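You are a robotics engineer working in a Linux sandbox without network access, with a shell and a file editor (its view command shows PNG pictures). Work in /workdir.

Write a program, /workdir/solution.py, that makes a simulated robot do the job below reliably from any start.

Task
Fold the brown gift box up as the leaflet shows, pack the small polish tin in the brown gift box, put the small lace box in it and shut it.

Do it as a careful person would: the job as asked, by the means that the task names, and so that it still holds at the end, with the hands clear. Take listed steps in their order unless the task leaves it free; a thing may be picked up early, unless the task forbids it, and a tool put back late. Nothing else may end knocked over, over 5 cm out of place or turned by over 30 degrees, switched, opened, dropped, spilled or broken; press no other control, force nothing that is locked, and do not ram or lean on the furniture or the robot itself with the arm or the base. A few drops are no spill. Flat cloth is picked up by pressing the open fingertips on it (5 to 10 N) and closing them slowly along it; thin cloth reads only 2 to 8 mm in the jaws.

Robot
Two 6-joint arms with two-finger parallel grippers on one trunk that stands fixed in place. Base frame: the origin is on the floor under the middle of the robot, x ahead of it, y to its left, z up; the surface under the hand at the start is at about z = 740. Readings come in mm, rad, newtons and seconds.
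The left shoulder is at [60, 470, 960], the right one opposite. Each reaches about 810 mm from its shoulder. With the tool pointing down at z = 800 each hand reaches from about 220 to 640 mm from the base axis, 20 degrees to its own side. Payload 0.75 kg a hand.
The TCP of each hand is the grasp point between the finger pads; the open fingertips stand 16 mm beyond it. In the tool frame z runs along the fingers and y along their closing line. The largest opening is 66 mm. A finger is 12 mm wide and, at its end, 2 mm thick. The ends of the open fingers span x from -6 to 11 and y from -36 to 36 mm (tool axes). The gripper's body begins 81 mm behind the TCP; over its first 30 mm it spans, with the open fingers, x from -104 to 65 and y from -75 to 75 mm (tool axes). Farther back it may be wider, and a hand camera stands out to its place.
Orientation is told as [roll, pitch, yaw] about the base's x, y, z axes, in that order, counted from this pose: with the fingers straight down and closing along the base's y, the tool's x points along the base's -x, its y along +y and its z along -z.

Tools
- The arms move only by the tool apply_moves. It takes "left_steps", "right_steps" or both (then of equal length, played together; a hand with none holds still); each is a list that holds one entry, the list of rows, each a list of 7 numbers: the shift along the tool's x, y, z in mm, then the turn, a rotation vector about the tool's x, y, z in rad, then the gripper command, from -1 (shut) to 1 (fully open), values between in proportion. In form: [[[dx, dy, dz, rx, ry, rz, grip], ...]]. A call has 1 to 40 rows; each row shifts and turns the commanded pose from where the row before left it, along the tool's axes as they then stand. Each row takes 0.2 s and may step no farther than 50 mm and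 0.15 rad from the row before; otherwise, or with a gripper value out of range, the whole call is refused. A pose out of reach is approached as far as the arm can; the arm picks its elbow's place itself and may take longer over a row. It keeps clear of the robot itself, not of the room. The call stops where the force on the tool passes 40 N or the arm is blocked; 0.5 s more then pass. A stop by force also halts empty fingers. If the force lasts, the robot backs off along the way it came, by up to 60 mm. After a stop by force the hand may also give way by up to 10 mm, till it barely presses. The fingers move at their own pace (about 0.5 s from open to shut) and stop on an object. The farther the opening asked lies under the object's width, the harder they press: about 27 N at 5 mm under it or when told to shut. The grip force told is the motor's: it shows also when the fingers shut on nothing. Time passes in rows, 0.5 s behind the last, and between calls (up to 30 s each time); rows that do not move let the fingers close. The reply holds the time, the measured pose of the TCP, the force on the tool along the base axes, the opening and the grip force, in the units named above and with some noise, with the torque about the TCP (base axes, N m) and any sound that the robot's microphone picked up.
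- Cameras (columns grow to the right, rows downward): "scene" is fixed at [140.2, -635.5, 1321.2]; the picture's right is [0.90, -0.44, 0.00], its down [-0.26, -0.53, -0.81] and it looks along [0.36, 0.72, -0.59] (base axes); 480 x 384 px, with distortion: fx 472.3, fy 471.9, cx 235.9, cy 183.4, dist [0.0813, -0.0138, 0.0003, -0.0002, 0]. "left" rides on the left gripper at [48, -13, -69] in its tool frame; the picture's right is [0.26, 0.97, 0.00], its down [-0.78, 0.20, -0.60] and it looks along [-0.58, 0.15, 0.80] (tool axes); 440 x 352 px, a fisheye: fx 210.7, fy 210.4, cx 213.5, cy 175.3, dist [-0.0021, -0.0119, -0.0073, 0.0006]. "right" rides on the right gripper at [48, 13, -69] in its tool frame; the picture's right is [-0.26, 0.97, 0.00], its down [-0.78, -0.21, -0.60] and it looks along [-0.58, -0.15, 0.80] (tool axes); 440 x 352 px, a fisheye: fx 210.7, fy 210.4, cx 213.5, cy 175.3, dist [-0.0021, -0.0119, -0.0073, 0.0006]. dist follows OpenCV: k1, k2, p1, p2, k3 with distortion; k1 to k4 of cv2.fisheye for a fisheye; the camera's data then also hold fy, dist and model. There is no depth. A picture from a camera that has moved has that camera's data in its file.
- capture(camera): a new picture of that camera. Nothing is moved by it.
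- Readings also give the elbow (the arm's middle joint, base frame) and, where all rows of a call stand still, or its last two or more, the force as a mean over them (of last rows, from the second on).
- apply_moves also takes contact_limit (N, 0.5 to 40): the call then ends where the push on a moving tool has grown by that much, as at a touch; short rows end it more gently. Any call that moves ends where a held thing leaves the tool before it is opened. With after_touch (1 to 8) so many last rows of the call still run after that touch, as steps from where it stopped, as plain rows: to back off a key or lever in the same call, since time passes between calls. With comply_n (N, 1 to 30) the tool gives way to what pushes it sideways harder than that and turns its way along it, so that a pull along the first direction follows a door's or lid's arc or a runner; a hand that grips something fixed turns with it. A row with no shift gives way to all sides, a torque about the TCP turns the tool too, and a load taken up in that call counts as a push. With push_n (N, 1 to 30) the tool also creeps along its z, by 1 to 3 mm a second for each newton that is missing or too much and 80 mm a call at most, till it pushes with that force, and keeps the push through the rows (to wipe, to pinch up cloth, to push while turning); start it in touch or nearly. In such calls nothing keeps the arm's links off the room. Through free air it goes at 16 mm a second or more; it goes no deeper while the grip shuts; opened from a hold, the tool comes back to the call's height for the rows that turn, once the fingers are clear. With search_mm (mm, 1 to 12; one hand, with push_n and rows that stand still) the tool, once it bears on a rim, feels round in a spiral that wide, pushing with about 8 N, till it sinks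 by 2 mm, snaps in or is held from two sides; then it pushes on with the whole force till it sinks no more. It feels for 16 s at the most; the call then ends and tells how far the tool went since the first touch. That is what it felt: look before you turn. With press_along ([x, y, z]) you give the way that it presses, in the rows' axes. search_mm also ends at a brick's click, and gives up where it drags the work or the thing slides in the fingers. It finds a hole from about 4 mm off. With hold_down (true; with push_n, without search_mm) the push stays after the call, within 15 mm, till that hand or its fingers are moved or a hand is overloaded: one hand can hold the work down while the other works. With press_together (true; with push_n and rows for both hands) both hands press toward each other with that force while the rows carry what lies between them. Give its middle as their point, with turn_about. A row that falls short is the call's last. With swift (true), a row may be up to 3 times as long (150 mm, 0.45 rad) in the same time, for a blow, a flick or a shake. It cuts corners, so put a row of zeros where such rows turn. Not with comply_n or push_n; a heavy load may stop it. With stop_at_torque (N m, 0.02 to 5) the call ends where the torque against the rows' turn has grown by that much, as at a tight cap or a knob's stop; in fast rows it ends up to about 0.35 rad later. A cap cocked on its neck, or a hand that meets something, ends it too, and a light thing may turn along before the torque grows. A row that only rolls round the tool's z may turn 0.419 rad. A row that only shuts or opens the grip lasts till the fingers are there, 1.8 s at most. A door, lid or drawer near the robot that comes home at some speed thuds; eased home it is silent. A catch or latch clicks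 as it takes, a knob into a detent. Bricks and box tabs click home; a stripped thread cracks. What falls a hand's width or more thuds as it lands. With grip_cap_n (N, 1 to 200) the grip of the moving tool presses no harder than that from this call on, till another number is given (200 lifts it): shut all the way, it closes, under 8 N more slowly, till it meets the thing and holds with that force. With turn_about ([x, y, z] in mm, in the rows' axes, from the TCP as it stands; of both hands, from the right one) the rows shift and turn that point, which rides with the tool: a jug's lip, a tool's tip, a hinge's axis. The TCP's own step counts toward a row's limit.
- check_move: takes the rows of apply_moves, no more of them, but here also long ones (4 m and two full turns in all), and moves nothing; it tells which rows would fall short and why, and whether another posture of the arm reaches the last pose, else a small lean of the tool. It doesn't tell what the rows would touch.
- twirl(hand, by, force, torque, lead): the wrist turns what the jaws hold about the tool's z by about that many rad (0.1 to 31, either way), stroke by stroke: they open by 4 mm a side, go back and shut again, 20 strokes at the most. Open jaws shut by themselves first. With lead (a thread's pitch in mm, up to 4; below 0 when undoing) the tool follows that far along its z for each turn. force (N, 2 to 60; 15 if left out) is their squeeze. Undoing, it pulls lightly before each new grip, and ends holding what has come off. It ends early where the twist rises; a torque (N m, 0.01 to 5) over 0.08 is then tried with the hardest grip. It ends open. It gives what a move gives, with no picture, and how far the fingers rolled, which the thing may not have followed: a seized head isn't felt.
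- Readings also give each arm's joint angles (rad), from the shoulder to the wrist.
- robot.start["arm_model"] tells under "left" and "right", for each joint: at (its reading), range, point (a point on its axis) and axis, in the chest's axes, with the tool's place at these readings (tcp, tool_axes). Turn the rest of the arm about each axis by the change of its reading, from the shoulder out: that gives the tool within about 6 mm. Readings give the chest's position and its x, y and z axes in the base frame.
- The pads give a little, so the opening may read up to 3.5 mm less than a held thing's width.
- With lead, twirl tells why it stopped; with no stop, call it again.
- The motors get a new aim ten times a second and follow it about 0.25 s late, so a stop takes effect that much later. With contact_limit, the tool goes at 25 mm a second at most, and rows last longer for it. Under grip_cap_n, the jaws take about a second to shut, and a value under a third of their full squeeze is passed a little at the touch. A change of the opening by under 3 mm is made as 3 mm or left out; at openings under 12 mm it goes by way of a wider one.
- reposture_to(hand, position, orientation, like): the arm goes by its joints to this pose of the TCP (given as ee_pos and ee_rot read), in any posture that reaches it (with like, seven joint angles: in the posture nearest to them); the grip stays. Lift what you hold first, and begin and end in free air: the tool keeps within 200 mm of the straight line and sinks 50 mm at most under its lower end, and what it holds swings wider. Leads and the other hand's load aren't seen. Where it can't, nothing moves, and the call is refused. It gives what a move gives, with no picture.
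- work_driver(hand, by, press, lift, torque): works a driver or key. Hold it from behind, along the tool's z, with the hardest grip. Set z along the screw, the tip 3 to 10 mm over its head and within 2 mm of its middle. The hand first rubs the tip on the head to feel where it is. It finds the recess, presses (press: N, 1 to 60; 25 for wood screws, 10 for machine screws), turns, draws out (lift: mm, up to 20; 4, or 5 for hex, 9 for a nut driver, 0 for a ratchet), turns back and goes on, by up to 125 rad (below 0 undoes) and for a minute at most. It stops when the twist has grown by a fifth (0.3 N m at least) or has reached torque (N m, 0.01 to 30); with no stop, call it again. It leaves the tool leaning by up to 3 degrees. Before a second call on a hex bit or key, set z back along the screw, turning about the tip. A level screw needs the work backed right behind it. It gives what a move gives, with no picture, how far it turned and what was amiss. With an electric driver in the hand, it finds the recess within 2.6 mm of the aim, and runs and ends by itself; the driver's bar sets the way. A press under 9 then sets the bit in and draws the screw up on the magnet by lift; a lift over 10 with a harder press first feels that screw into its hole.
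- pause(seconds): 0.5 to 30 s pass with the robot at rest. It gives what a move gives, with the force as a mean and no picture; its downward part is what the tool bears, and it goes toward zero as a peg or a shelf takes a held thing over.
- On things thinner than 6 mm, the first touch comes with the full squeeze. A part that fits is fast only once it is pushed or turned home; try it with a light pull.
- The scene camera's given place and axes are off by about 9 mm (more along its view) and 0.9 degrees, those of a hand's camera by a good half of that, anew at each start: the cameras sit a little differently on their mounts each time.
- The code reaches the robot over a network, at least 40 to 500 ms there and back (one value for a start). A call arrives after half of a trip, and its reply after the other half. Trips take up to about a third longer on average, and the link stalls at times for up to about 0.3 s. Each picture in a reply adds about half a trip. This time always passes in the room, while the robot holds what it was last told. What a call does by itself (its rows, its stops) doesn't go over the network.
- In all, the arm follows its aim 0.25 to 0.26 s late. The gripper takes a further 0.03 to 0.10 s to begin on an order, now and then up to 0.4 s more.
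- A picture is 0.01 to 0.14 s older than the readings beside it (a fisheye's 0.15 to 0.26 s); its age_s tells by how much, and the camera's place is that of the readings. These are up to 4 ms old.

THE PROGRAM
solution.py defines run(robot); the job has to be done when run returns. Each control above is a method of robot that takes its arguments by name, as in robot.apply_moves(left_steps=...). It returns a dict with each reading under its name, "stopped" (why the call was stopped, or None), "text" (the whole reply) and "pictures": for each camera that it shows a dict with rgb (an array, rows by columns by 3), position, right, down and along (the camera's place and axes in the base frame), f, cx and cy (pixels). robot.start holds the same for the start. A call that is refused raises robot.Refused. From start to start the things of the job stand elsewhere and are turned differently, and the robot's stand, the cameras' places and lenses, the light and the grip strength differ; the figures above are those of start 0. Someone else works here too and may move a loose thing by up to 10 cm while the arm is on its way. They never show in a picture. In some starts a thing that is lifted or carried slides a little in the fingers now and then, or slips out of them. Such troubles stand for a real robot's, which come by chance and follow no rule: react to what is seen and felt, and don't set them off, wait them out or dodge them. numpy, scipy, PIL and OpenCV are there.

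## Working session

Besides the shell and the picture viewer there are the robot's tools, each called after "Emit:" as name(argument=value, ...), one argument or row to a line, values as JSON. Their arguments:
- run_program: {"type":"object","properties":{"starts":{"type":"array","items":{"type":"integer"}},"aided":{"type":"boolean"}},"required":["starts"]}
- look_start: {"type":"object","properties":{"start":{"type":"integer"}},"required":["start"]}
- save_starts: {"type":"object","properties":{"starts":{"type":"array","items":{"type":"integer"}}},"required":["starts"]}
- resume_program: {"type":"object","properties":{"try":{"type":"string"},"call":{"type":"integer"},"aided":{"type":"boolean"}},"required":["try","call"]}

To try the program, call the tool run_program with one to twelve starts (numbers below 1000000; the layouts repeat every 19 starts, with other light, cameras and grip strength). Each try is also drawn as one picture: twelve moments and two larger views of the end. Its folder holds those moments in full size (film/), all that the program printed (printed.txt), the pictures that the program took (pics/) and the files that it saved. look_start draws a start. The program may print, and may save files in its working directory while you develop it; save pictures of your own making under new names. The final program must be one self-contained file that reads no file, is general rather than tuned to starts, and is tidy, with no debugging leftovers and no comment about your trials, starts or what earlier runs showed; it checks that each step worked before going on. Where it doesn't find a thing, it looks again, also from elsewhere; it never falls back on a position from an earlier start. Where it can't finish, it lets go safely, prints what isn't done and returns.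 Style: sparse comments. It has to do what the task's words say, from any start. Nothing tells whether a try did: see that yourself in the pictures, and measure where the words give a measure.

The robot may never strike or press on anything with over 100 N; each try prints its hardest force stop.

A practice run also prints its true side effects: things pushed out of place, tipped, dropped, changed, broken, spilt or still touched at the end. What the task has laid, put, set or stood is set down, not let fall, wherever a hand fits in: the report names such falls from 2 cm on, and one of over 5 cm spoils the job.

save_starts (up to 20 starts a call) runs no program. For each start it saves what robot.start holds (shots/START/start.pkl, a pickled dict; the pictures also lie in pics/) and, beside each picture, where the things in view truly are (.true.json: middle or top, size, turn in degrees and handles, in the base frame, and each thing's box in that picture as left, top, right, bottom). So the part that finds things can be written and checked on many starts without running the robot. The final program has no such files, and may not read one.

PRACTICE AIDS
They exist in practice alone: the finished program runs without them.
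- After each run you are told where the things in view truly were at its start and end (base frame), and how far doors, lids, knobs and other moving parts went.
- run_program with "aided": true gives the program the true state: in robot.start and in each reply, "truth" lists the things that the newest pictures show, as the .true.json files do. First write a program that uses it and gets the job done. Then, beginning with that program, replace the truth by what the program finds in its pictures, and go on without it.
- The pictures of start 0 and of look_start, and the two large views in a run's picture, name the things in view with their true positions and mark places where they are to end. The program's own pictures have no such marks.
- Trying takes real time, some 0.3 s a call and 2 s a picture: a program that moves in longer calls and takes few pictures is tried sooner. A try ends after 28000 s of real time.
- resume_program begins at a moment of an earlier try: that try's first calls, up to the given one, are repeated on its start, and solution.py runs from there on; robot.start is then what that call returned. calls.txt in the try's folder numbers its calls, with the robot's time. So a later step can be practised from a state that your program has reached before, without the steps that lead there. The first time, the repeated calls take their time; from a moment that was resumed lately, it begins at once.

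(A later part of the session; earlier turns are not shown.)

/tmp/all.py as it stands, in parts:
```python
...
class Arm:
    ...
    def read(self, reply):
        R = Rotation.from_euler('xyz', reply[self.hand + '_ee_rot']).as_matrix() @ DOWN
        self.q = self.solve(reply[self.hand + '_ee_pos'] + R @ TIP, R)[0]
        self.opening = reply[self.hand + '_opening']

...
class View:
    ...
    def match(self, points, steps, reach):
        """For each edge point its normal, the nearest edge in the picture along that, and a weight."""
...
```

```bash
cd /workdir && cp -r src old/src_run62
cat > summ.py <<'E'
import sys,glob,re
for d in sorted(glob.glob(f'runs/{int(sys.argv[1]):03d}_*'),key=lambda d:int(d.split('start')[1])):
    L=open(d+'/log.txt').read().split('\n'); out=[]; cur=''; n={}
    for l in L:
        if l.startswith('=='): cur=re.sub('folding the |raising the ','',l[3:l.index(' call')])
        if re.match(r'\d+ (folding|raising|rolling|shutting|pressing|tin|lace)',l): n[cur]=n.get(cur,0)+1
        if 'TROUBLE' in l: out.append(cur+': '+l.split('TROUBLE ')[1][:48])
    err=[l for l in L if re.match(r'\w+(\.\w+)?(Error|Trouble|Blocked|Refused)?: ',l)]
    print(d.split('_')[1],'RETRY',{k:v for k,v in n.items() if v>1},'shifts',sum(' shift ' in l for l in L),[f'{o} x{out.count(o)}' for o in dict.fromkeys(out)],err[-1:] or 'end')
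E
python3 summ.py 62; for s in 20 26 30; do sed -n '/== raising the back/,$p' runs/062_start$s/log.txt | cut -c1-210 | head -9; done
```

```text
start19 RETRY {} shifts 4 ['rolling the inner wall over: stopped in row 1 (right hand): the force on the  x1'] end
start20 RETRY {'lid': 2, 'left lid wing': 3, 'back wall': 4} shifts 6 ['back wall: stopped in row 3 (right hand): the force on the  x1', 'back wall: stopped in row 1 (right hand): the force on the  x2'] ['dev.Trouble: raising the back wall did not work']
start21 RETRY {} shifts 4 [] end
start22 RETRY {'right lid wing': 4} shifts 4 [] ['dev.Trouble: folding the right lid wing did not work']
start23 RETRY {'right lid wing': 2} shifts 4 [] end
start24 RETRY {} shifts 4 [] end
start25 RETRY {'lace box': 6} shifts 3 ['lace box: the lace box is not where it was Le[-1  1  7] |  x1', 'lace box: the lace box is not where it was Re[ 2 -1  6] |  x1', 'lace box: the lace box is not where it was |  x4'] end
start26 RETRY {'lid': 2, 'left lid wing': 2, 'back wall': 4} shifts 5 ['back wall: stopped in row 3 (right hand): the force on the  x1', 'back wall: stopped in row 2 (right hand): the force on the  x3'] ['dev.Trouble: raising the back wall did not work']
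start30 RETRY {'left lid wing': 4} shifts 4 [] ['dev.Trouble: folding the left lid wing did not work']
start32 RETRY {'lid': 3, 'left lid wing': 3} shifts 5 [] end
start34 RETRY {'lid': 3} shifts 4 [] end
start37 RETRY {'lid': 3} shifts 4 [] end
== raising the back wall call 397 t=0 cpu=106
397 raising the back wall right 3.5 Le[ 0 -2 -3] Re[ 0  2 -3] | 
410 TROUBLE stopped in row 3 (right hand): the force on the tool passed its limit at 40 N (the readings are from after the | x=416 y=80 bw=12 lid=113 rbe=137 lfe=90 lbe=137 llw=115
418 fit 2 () 0.78 2986 727.0 | #65 d(6 0 -0.6) wt:92/88 iw:85/92 lf:61/48 | x=419 y=83 bw=3 lid=48 lf=48 rbe=92 lfe=93 lbe=92 llw=102
424 fit 4 () 0.77 6632 1630.0 | #67 d(7 0 -0.3) wt:92/88 iw:86/92 | 
424 shift left [415.  60. 145.] 0.0 Le[ 7 -4  2] Re[-1  3 -3] | 
433 fit 2 () 0.80 3265 898.0 | #69 d(5 -0 -0.3) wt:93/88 iw:86/92 | x=405 y=62 yaw=146
433 raising the back wall right 2.1 Le[ 6 -4  2] Re[-1  2 -3] | 
448 TROUBLE stopped in row 1 (right hand): the force on the tool passed its limit at 40 N (the readings are from after the | x=420 y=81 lid=120 rbe=141 rlw=115 lfe=90 lbe=89 llw=115 Fr=36@446 Fr=39@447
== raising the back wall call 351 t=0 cpu=91
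351 raising the back wall right 3.5 Le[3 0 3] | 
365 TROUBLE stopped in row 3 (right hand): the force on the tool passed its limit at 40 N (the readings are from after the | x=412 y=85 bw=6 lid=93 lfe=90
373 fit 2 () 0.75 3597 976.0 | #56 d(4 1 -0.1) wt:94/88 iw:83/91 bw:6/-0 lid:37/46 rfe:96/90 | bw=-0 lid=46 lfe=96
379 fit 4 () 0.76 7259 1686.0 | #58 d(3 -1 -0.0) wt:95/88 iw:85/91 rfe:95/90 | 
379 raising the back wall right 2.1 Re[ 4  0 -2] | 
394 TROUBLE stopped in row 2 (right hand): the force on the tool passed its limit at 40 N (the readings are from after the | x=426 y=98 bw=9 lid=113 rbe=145 rlw=107 lfe=90 lbe=142 llw=108 Fr=36@393
402 fit 2 () 0.75 3012 718.0 | #60 d(3 1 -0.0) wt:95/88 iw:84/91 lf:57/45 rfe:95/90 | bw=4 lid=58 lf=45 rbe=93 rlw=93 ls=91 lfe=96 lbe=92 llw=95
408 fit 4 () 0.75 6440 1492.0 | #62 d(3 1 0.0) wt:95/88 iw:84/91 rfe:95/90 | 
```

```bash
cd /workdir && sed -n '/== folding the left lid/,$p' runs/062_start30/log.txt | cut -c1-190 | head -12; echo; sed -n '/== folding the right lid/,$p' runs/062_start22/log.txt | cut -c1-190 | head -14; echo;  sed -n '/== raising the lid/,/== folding the left side/p' runs/062_start34/log.txt | cut -c1-150; echo; sed -n '/== lace/,/== shutting/p' runs/062_start25/log.txt | cut -c1-150 | head -12; for s in 19 21 23 24 25 32 34 37; do sed -n '/== raising the back/,/== tin/p' runs/062_start$s/log.txt | grep -e top -e 'wall right' | cut -c1-150 | tr '\n' ' '; echo; done
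```

```text
== folding the left lid wing call 290 t=0 cpu=89
290 shift left [415.  60. 145.] 0.0 | 
299 fit 2 () 0.79 3060 777.0 | #51 d(-2 1 0.3) wt:95/88 iw:84/91 | x=412 y=57 yaw=144 lfe=95
299 folding the left lid wing right 1.7 | 
305 held Le[ 6 -2 -2] | x=409 y=62 rock=11 lid=12 llw=17
311 top Le[ 7 -1 -2] | llw=152
319 fit 2 () 0.77 3317 768.0 | #53 d(-1 1 0.6) wt:95/88 iw:83/91 llw:86/96 | rock=-0 lid=16 llw=96
319 folding the left lid wing right 1.6 | 
326 held Le[ 4 -1 -2] | x=407 y=64 yaw=141 rock=12 lid=13 lfe=90
330 top Le[ 5 -1 -2] Re[-3  1  3] | llw=118
338 fit 2 () 0.77 3305 756.0 | #55 d(-2 1 0.4) wt:95/88 iw:84/91 llw:85/96 | rock=-0 lid=16 lfe=95 llw=96
338 folding the left lid wing right 1.4 | 

== folding the right lid wing call 239 t=0 cpu=75
239 shift left [400.  90. 195.] 0.0 Le[-1 -3  2] Re[ 3  2 -3] | 
248 fit 2 () 0.84 2465 803.0 | #42 d(-2 -3 -0.1) wt:95/86 iw:85/93 rfe:93/90 | x=400 y=95 yaw=195
248 folding the right lid wing right 2.5 Le[ 0 -3  3] | 
255 held Le[-1 -4  3] | x=402 y=97 rock=3 lid=12 rfe=93 rlw=12 lfe=86
261 top Le[-5 -9  0] Re[4 0 1] | x=391 y=100 yaw=201 rock=11 rlw=121 Fr=32@261
269 fit 2 () 0.82 2642 779.0 | #44 d(-1 -2 -0.1) wt:95/86 iw:85/93 rfe:94/90 | rock=-0 lid=15 rfe=90 rlw=87 lfe=90
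269 folding the right lid wing left 2.6 Le[-2 -2  4] | 
278 held Le[ 1 -1  5] | x=398 y=108 yaw=205 rock=12 lid=13 lfe=86
282 top | rlw=130
290 fit 2 () 0.80 2556 735.0 | #46 d(-1 -3 -0.2) wt:95/86 iw:85/93 rfe:94/90 lfe:86/90 | rock=-0 rlw=87 lfe=90
290 shift left [400.  90. 195.] 0.0 Le[ 3 -1  4] Re[ 1  3 -2] | 
299 fit 2 () 0.83 2566 800.0 | #48 d(-2 -3 -0.1) wt:95/85 iw:85/94 rfe:94/90 | x=404 y=93 yaw=195
299 folding the right lid wing left 2.3 Le[ 2 -1  4] Re[ 2  2 -2] | 

== raising the lid call 73 t=256 cpu=54
73 raising the lid right 0.8 Le[0 0 8] | 
83 top Le[ 2 -3 -2] Re[ 3 -1 -5] | y=47
89 fit 2 () 0.94 1506 690.0 | #35 d(2 -5 -0.1)  | 
95 fit 4 () 0.94 3227 1428.0 | #37 d(2 -5 -0.1)  | 
95 raising the lid right 0.8 | 
105 top Le[ 3 -4 -2] Re[ 4 -1 -5] | y=50
111 fit 2 () 0.94 1515 685.0 | #39 d(2 -5 -0.4)  | 
117 fit 4 () 0.93 3243 1423.0 | #41 d(2 -5 -0.3)  | 
117 raising the lid right 0.8 | 
127 top Le[ 3 -4 -2] Re[ 3  0 -5] | y=52 lid=52 lf=3
133 fit 2 () 0.95 1525 682.0 | #43 d(2 -5 -0.4)  | lid=18 lf=1
== folding the left side call 133 t=0 cpu=65

== lace box call 355 t=0 cpu=97
355 lace box left 2.7 | 
357 spot lace box [550.3 214.3 740. ] 0.94 | #60 true [555. 215. 749.] yaw -98.0
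362 gripped 41.5 Le[ 2  1 -2] | 
365 fit 2 () 0.67 2746 441.0 | #62 d(-6 1 0.3) wt:102/87 iw:83/92 rs:94/90 rfe:95/90 lfe:94/90 llw:97/101 | 
370 set down 41.1 | 
373 spot lace box [441.3  47.1 742.8] 0.29 Le[-1  1  7] | #63 true [442.  41. 752.] yaw 147.0
373 TROUBLE the lace box is not where it was Le[-1  1  7] | 
383 fit 2 () 0.80 2192 557.0 | #65 d(-5 1 0.1) wt:102/87 iw:83/92 rfe:95/90 llw:97/101 | rfe=90 lfe=92
383 locate lace box [440.3  39.1 742.8] [0.0] Le[ 5  0 -5] | #65 true [442.  41. 752.] yaw 147.0
385 locate lace box [439.3  38.1 742.8] [0.94] Re[2 0 4] | #66 true [442.  41. 752.] yaw 147.0
385 lace box left 3.1 Re[2 0 4] | 
330 raising the back wall right 2.9 |  346 top Le[ 5  3 -1] Re[-2 -2  2] | bw=90 lid=22 lf=67 rlw=99 lfe=90 
327 raising the back wall right 2.9 Re[ 1  1 -5] |  343 top Le[ 3  0 -2] | bw=84 lid=25 
349 raising the back wall right 2.7 Re[-1  3 -5] |  365 top | bw=87 lid=26 rlw=93 lfe=90 
323 raising the back wall right 2.7 Le[1 1 5] Re[ 2 -3  8] |  339 top Re[-2  2 -7] | bw=80 lid=26 rlw=103 lfe=90 
310 raising the back wall right 2.6 |  326 top | bw=89 lid=24 lf=63 rlw=100 lfe=90 
458 raising the back wall right 2.7 Le[ 6  4 -1] Re[1 1 9] |  474 top Le[ 5  3 -1] Re[ 2 -7 16] | bw=91 lid=21 rbe=111 rlw=97 ls=90 lfe=90 lbe=111 
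396 raising the back wall right 2.7 Re[ 6  3 -4] |  412 top | bw=85 lid=25 lf=59 lfe=90 
409 raising the back wall right 2.5 Le[-1  3  5] Re[-3  1 -3] |  426 top Re[ 4 -4 10] | bw=91 lid=24 lf=61 rlw=100 lfe=90 
```

```bash
cd /workdir && python3 summ.py 59 | cut -c1-110; for w in right left; do echo $w; for d in runs/059_* runs/062_*; do sed -n "/== folding the $w lid wing/,/== [fr].* \(flap\|back\)/p" $d/log.txt | grep -A3 -m1 "^[0-9]* folding the $w" | cut -d' ' -f2- | sed -E 's/folding the .* wing//; s/(wt|iw|lfe|rfe|lbe|rbe|lid|lf|rs|ls|x|y)[:=][-0-9\/]+ ?//g; s/fit 2 \(\) [0-9. ]*\| #[0-9]+//' | tr '\n' ' ' | tr -s ' ' | sed "s|^|${d:10} |"; echo; done; done | grep -v '^$' | cut -c1-200
```

```text
start4 RETRY {'rolling the inner wall over': 2} shifts 6 ["left side: out of the right arm's reach | x=414 lid
start6 RETRY {'rolling the inner wall over': 4} shifts 2 ['rolling the inner wall over: the double wall is not
start7 RETRY {'lid': 2} shifts 6 ["left side: out of the right arm's reach | x=432 y=39 lid=26 x1", "left side
start9 RETRY {} shifts 4 [] end
start10 RETRY {'right lid wing': 3, 'left lid wing': 2} shifts 4 ['right lid wing: no clear way for the left h
start12 RETRY {} shifts 4 [] end
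start14 RETRY {} shifts 4 ['back wall: stopped in row 2 (right hand): the force on the  x1'] end
start15 RETRY {'lid': 2, 'rolling the inner wall over': 2, 'left lid wing': 2, 'tin': 2} shifts 5 ['rolling th
start17 RETRY {'lid': 2, 'back wall': 2} shifts 4 ['back wall: stopped in row 4 (right hand): the force on the
start18 RETRY {'lid': 2, 'rolling the inner wall over': 4} shifts 4 ['rolling the inner wall over: the double 
right
tart10  right 2.5 | held Le[ 3 -2 -1] | rock=10 rlw=23 top Le[-2 -6 -2] | yaw=200 rlw=143 d(-3 0 0.5) | rock=-0 rlw=90 
tart12  right 2.6 Le[2 0 3] | held Le[ 6 -4 0] | rock=12 rlw=24 top Le[ 5 -5 0] | rlw=164 d(2 2 0.8) | yaw=198 rock=-0 rlw=101 
tart14  right 2.6 Re[ 2 1 -4] | held Le[-2 -5 1] Re[-1 -3 -2] | rock=11 rlw=20 top Le[-2 -5 1] | rlw=158 d(4 3 0.4) | rock=-0 rlw=98 
tart15  right 2.4 | held Le[ 3 -4 0] | rock=4 rlw=13 top Le[-1 -7 -1] | yaw=200 rock=11 rlw=144 d(3 -4 -0.1) | rock=-1 rlw=91 
tart17  right 2.5 Le[-4 -2 0] Re[ 2 -4 2] | held Re[ 4 -1 -4] | rock=9 rlw=16 top Le[ 0 -4 0] | rlw=159 d(3 -1 0.1) | rock=-0 rlw=99 
tart4  right 2.2 Le[ 4 -1 -2] Re[ 4 -1 1] | held Le[ 3 -6 -3] Re[ 2 -1 -3] | rock=10 rlw=22 top Le[ 3 -6 -3] | fw=54 rlw=162 d(2 -1 0.3) fw:88/52 | yaw=197 rock=-0 fw=52 rlw=100 
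tart9  right 2.5 Le[ 1 -2 -4] | held Le[ 2 -4 0] | rock=12 rlw=22 top Le[ 2 -4 0] | rlw=160 d(1 -0 -0.4) | rock=-0 rlw=99 
tart19  right 2.5 | held Le[ 6 -2 -1] Re[-1 -4 -2] | rock=12 rlw=20 top Le[ 6 -2 -1] Re[-2 -3 1] | rlw=157 d(1 1 -0.2) | rock=-0 rlw=97 
tart20  right 2.4 Le[-2 -3 -3] | held Le[-5 -3 0] Re[ 1 -4 0] | rock=13 rlw=24 top Le[-5 -5 0] | rlw=165 d(6 -1 -0.1) | rock=-0 rlw=102 
tart21  right 2.5 | held Le[ 1 -3 -2] | rock=9 rlw=22 top Le[ 1 -5 -2] | rlw=155 d(1 4 0.4) | rock=-0 rlw=96 
tart22  right 2.5 Le[ 0 -3 3] | held Le[-1 -4 3] | rock=3 rlw=12 top Le[-5 -9 0] Re[4 0 1] | yaw=201 rock=11 rlw=121 Fr=32@261 d(-1 -2 -0.1) | rock=-0 rlw=87 
tart23  right 2.6 | held Le[ 1 -4 1] | rlw=10 llw=0 top Le[-6 -9 -2] Re[4 1 0] | yaw=202 rock=12 rlw=116 Fr=34@267 d(1 -2 0.1) | rock=-0 rlw=73 
tart24  right 2.6 Le[0 1 6] | held Le[ 2 -3 1] Re[ 3 0 -4] | rock=10 rlw=18 top Le[ 1 -5 1] | rlw=162 d(-2 2 0.4) | rock=-0 rlw=100 
tart25  right 2.6 Re[ 2 2 -4] | held | rock=12 rlw=20 top | rlw=158 Fl=32@249 Fl=32@250 Fl=31@251 d(-4 -1 -0.2) | rock=-0 rlw=98 
tart26  right 2.4 | held | rock=3 rlw=12 top Le[-2 -8 -2] | yaw=201 rock=11 rlw=147 d(4 -0 0.0) | rock=-0 rlw=93 
tart30  right 2.5 | held Le[ 1 -3 -1] | rock=9 rlw=23 top Le[-1 -7 -1] | yaw=200 rlw=154 d(-2 1 0.2) | rock=-0 rlw=96 
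tart32  right 2.5 Le[-3 0 4] | held Le[ 2 -4 -1] | rock=11 rlw=19 top Le[ 2 -6 -1] | rlw=154 Fl=32@337 d(-1 -3 -0.1) | rock=-0 rlw=95 
tart34  right 2.4 | held Le[-1 -5 -2] | rock=12 rlw=17 top Le[ 0 -6 -2] | rlw=150 d(2 -4 -0.1) | rock=-0 rlw=93 
tart37  right 2.6 Le[-2 1 5] Re[-1 1 -4] | held Le[ 1 -4 -2] Re[ 3 -1 -3] | rock=12 rlw=22 top Le[ 2 -7 -2] | rlw=159 d(10 -7 -0.4) | rock=-0 rlw=98 
left
tart10  right 1.6 | held Le[ 3 -1 -2] | rock=11 llw=20 top Le[ 4 -2 -2] | llw=156 d(-2 0 0.6) llw:87/97 | rock=-0 llw=97 
tart12  right 1.6 | held Le[4 3 0] | rock=10 llw=20 top Le[5 3 0] | llw=166 d(2 3 0.8) llw:99/103 | rock=-0 llw=103 
tart14  right 1.7 | held Le[ 1 -3 2] | rock=12 llw=23 top Le[ 2 -3 2] Re[ 2 2 -4] | llw=170 d(5 5 0.6) llw:114/103 | rock=-0 llw=103 
tart15  right 1.6 | held Le[ 6 -3 -3] | rock=11 llw=19 top Le[ 7 -3 -3] | llw=159 d(5 -2 0.1) fw:93/89 llw:86/99 | rock=-0 llw=99 
tart17  right 1.6 Re[-5 2 -1] | held Re[0 1 4] | rock=11 llw=25 top Re[3 3 0] | llw=158 d(3 -1 0.1) | rock=-0 llw=98 
tart4  right 1.6 Le[ 3 -1 -2] Re[-2 3 -3] | held Le[ 5 -4 -4] | rock=11 llw=20 top Le[ 6 -4 -4] Re[ 1 3 -4] | fw=48 llw=169 d(1 -0 0.3) fw:87/51 rlw:104/100 llw:99/103 | yaw=145 rock=-0 fw=51 llw=103 
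tart9  right 1.6 Le[ 1 -1 -4] | held Le[5 1 1] | rock=11 llw=22 top Le[6 1 1] Re[ 4 1 -1] | llw=162 d(0 -1 -0.3) llw:97/100 | rock=-0 llw=100 
tart19  right 1.6 | held Le[ 5 3 -1] | rock=11 llw=22 top Le[ 5 3 -1] | llw=162 d(1 0 -0.1) llw:94/100 | rock=-0 llw=100 
tart20  right 1.7 Le[ 1 -4 -3] | held Le[-2 -5 2] | yaw=149 z=6 rock=17 roll=6 llw=11 top Le[ 1 -5 0] | yaw=145 z=1 rock=11 roll=-0 llw=162 d(6 -2 -0.2) | rock=-0 llw=77 
tart21  right 1.6 Re[-1 3 -2] | held Le[ 5 -3 -2] | rock=11 llw=21 top Le[ 6 -3 -2] | llw=163 d(3 5 0.3) | rock=-0 llw=102 
tart23  right 1.6 | held Le[ 7 0 -2] | rock=10 llw=21 top Le[ 8 0 -3] Re[ 4 3 -2] | llw=163 d(1 -2 -0.1) llw:97/103 | rock=-0 llw=103 
tart24  right 1.6 Le[0 1 6] Re[-4 -3 5] | held Le[6 1 2] Re[-1 -2 7] | rock=11 llw=23 top Le[7 1 1] | llw=158 d(-1 2 0.7) llw:83/100 | rock=-0 llw=100 
tart25  right 1.6 Le[-1 -2 -3] | held Le[3 2 1] | rock=12 llw=24 top Le[3 2 1] | llw=163 d(-5 -0 -0.1) llw:96/102 | rock=-0 llw=102 
tart26  right 1.7 Le[ 3 -2 1] | held Le[ 7 -5 -2] | rock=12 llw=23 top Le[ 8 -5 -3] | llw=150 d(4 -1 0.2) llw:85/95 | rock=-0 llw=95 
tart30  right 1.7 | held Le[ 6 -2 -2] | rock=11 llw=17 top Le[ 7 -1 -2] | llw=152 d(-1 1 0.6) llw:86/96 | rock=-0 llw=96 
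tart32  right 1.7 Le[-1 -4 4] Re[-1 -1 7] | held Le[ 5 -3 -1] Re[ 0 -2 6] | rock=12 llw=22 top Le[ 6 -3 -1] Re[-7 0 2] | llw=121 d(-0 -3 -0.4) | rock=-0 llw=77 
tart34  right 1.6 Re[-1 3 2] | held Le[ 5 -3 -3] | rock=13 llw=21 top Le[ 5 -3 -3] Re[ 3 3 -3] | llw=162 d(4 -4 -0.3) llw:97/101 | rock=-0 llw=101 
tart37  right 3.4 Le[-2 -2 4] | held Le[ 3 -2 -2] | rock=13 llw=24 top Le[ 4 -2 -2] | llw=150 d(9 -7 -0.2) | rock=-0 llw=93 
```

```bash
cd /workdir && ls && wc -l src/*.py && cat src/a_geom.py
```

```text
__pycache__
build.py
cam.py
dev.py
dry.py
dry_mock.py
e1.py
ed.py
fit4.pkl
flat.py
kin.py
mk.py
old
pics
runs
scan.py
shots
show.py
solution.py
src
st2.py
start0
study.log
study.py
study8.pkl
summ.py
t.py
t1.py
t2.py
t3.py
t9.py
util.py
v
vt.py
  155 src/a_geom.py
  117 src/b_arm.py
  200 src/c_move.py
  583 src/d_see.py
  495 src/e_fold.py
   93 src/f_pack.py
  165 src/g_job.py
 1808 total
"""Folds the gift box, packs the tin and the lace box, and shuts it. Lengths in mm, forces in N."""
import contextlib
import itertools
import re

import cv2
import numpy as np
from scipy.spatial.transform import Rotation

rad, deg, norm = np.radians, np.degrees, np.linalg.norm
HANDS = ('left', 'right')
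OTHER = {'left': 'right', 'right': 'left'}
UP = np.array([0., 0, 1])
DOWN = np.diag([-1., 1, -1])
TABLE = 740.


class Trouble(Exception):
    """A step can't be done as things stand."""


class Blocked(Trouble):
    """No pose or way was found; nothing has moved."""


def turn(axis, angle):
    angle = np.asarray(angle, float)
    i, j = (axis + 1) % 3, (axis + 2) % 3
    R = np.zeros(angle.shape + (3, 3))
    R[..., axis, axis] = 1
    R[..., i, i] = R[..., j, j] = np.cos(angle)
    R[..., j, i] = np.sin(angle)
    R[..., i, j] = -np.sin(angle)
    return R


def from_vec(v):
    return cv2.Rodrigues(np.array(v, float))[0]


def to_vec(R):
    return Rotation.from_matrix(R).as_rotvec()


def unit(v):
    return np.asarray(v, float) / norm(v)


def wrap(a):
    return (a + np.pi) % (2 * np.pi) - np.pi


def grid(*axes):
    return np.array(list(itertools.product(*axes)), float)


def aim(azimuth, tilt, lean=0., spin=0.):
    """Tool axes for fingers tilted toward an azimuth and leaning across it, in degrees."""
    return turn(2, rad(azimuth)) @ turn(1, -rad(tilt)) @ turn(0, rad(lean)) @ DOWN @ turn(2, rad(spin))


def block(low, high, R=np.eye(3), origin=(0, 0, 0)):
    low, high = np.array(low, float), np.array(high, float)
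    return R, R @ (low + high) / 2 + origin, (high - low) / 2


def distance_to(blocks, points):
    d = np.full(points.shape[:-1], 999.)
    for R, middle, half in blocks:
        e = np.abs((points - middle) @ R) - half
        d = np.minimum(d, norm(np.maximum(e, 0), axis=-1) + np.minimum(e.max(-1), 0))
    return d


# The blank as it lies flat: front wall toward -y, lid toward +y.
CARD = 2.8
LID_CREASE = 114.4


def mirrored(half):
    return half + [(-x, y) for x, y in half[::-1]]


def make_panels():
    """name: (parent, a point of the crease, outward azimuth, outline)"""
    panels = {
        'base': (None, (0, 0), 90, mirrored([(86.6, -66.6), (86.6, 66.6)])),
        'front wall': ('base', (0, -66.6), -90, mirrored([(86.6, -66.6), (86.6, -114.7)])),
        'wall top': ('front wall', (0, -114.7), -90, mirrored([(83, -114.7), (83, -121.3)])),
        'inner wall': ('wall top', (0, -121.3), -90, mirrored([(82.5, -121.3), (80, -167)])),
        'back wall': ('base', (0, 66.6), 90, mirrored([(86.6, 66.6), (86.6, LID_CREASE)])),
        'lid': ('back wall', (0, LID_CREASE), 90, mirrored([(82.1, LID_CREASE), (82.1, 237.3)])),
        'lid flap': ('lid', (0, 237.3), 90, mirrored([(77, 237.3), (66, 277)]))}
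    for name, s in (('right', 1), ('left', -1)):
        def flip(points):
            return [(s * x, y) for x, y in points]
        side = name + ' side'
        panels[side] = ('base', (s * 86.6, 0), 90 - 90 * s, flip([(86.6, -63), (134.3, -63), (134.3, 63), (86.6, 63)]))
        panels[name + ' front ear'] = (side, (s * 111, -63), -90, flip(
            [(89.5, -63), (89.5, -123), (123, -123), (132.5, -105), (132.5, -63)]))
        panels[name + ' back ear'] = (side, (s * 111, 63), 90, flip(
            [(89.5, 63), (89.5, 118), (122, 118), (132.5, 99.5), (132.5, 63)]))
        panels[name + ' lid wing'] = ('lid', (s * 82.1, 189), 90 - 90 * s, flip(
            [(82.1, 119), (88, 121), (100, 129), (111, 142), (121.5, 164), (121.5, 215), (82.1, 229.5)]))
    return {k: (parent, np.array([*at, 0.]), turn(2, rad(out - 90)), np.c_[np.array(line, float), np.zeros(len(line))])
            for k, (parent, at, out, line) in panels.items()}


PANELS = make_panels()
CREASES = [k for k in PANELS if k != 'base']


def length_of(name):
    _, at, axes, line = PANELS[name]
    return ((line - at) @ axes[:, 1]).max()


class Box:
    """Place on the table, rock about the lid's crease, and the creases' angles in degrees."""

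    def __init__(self, x, y, yaw):
        self.v = dict(x=x, y=y, yaw=yaw, z=0., rock=0., roll=0., **{k: 0. for k in CREASES})

    def __getitem__(self, key):
        return self.v[key]

    def but(self, changes):
        box = Box(0, 0, 0)
        box.v = {**self.v, **changes}
        return box

    def axes(self):
        return turn(2, rad(self['yaw']))

    def at(self, point):
        """A point given in the frame of the blank lying flat, z from the table."""
        return np.asarray(point, float) @ self.axes().T + [self['x'], self['y'], TABLE]

    def frames(self):
        R = self.axes() @ turn(0, -rad(self['rock'])) @ turn(1, rad(self['roll']))
        frames = {'base': (R, self.at([0, LID_CREASE, CARD / 2 + self['z']]) - R[:, 1] * LID_CREASE)}
        for name in CREASES:
            parent, at, axes, _ = PANELS[name]
            Rp, tp = frames[parent]
            R = Rp @ axes @ turn(0, rad(self[name])) @ axes.T
            frames[name] = R, tp + Rp @ at - R @ at
        return frames

    def on(self, name, point):
        R, t = self.frames()[name]
        return np.asarray(point, float) @ R.T + t

    def blocks(self, without=()):
        return [block(PANELS[k][3].min(0) - UP * CARD / 2, PANELS[k][3].max(0) + UP * CARD / 2, R, t)
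                for k, (R, t) in self.frames().items() if k not in without]
```

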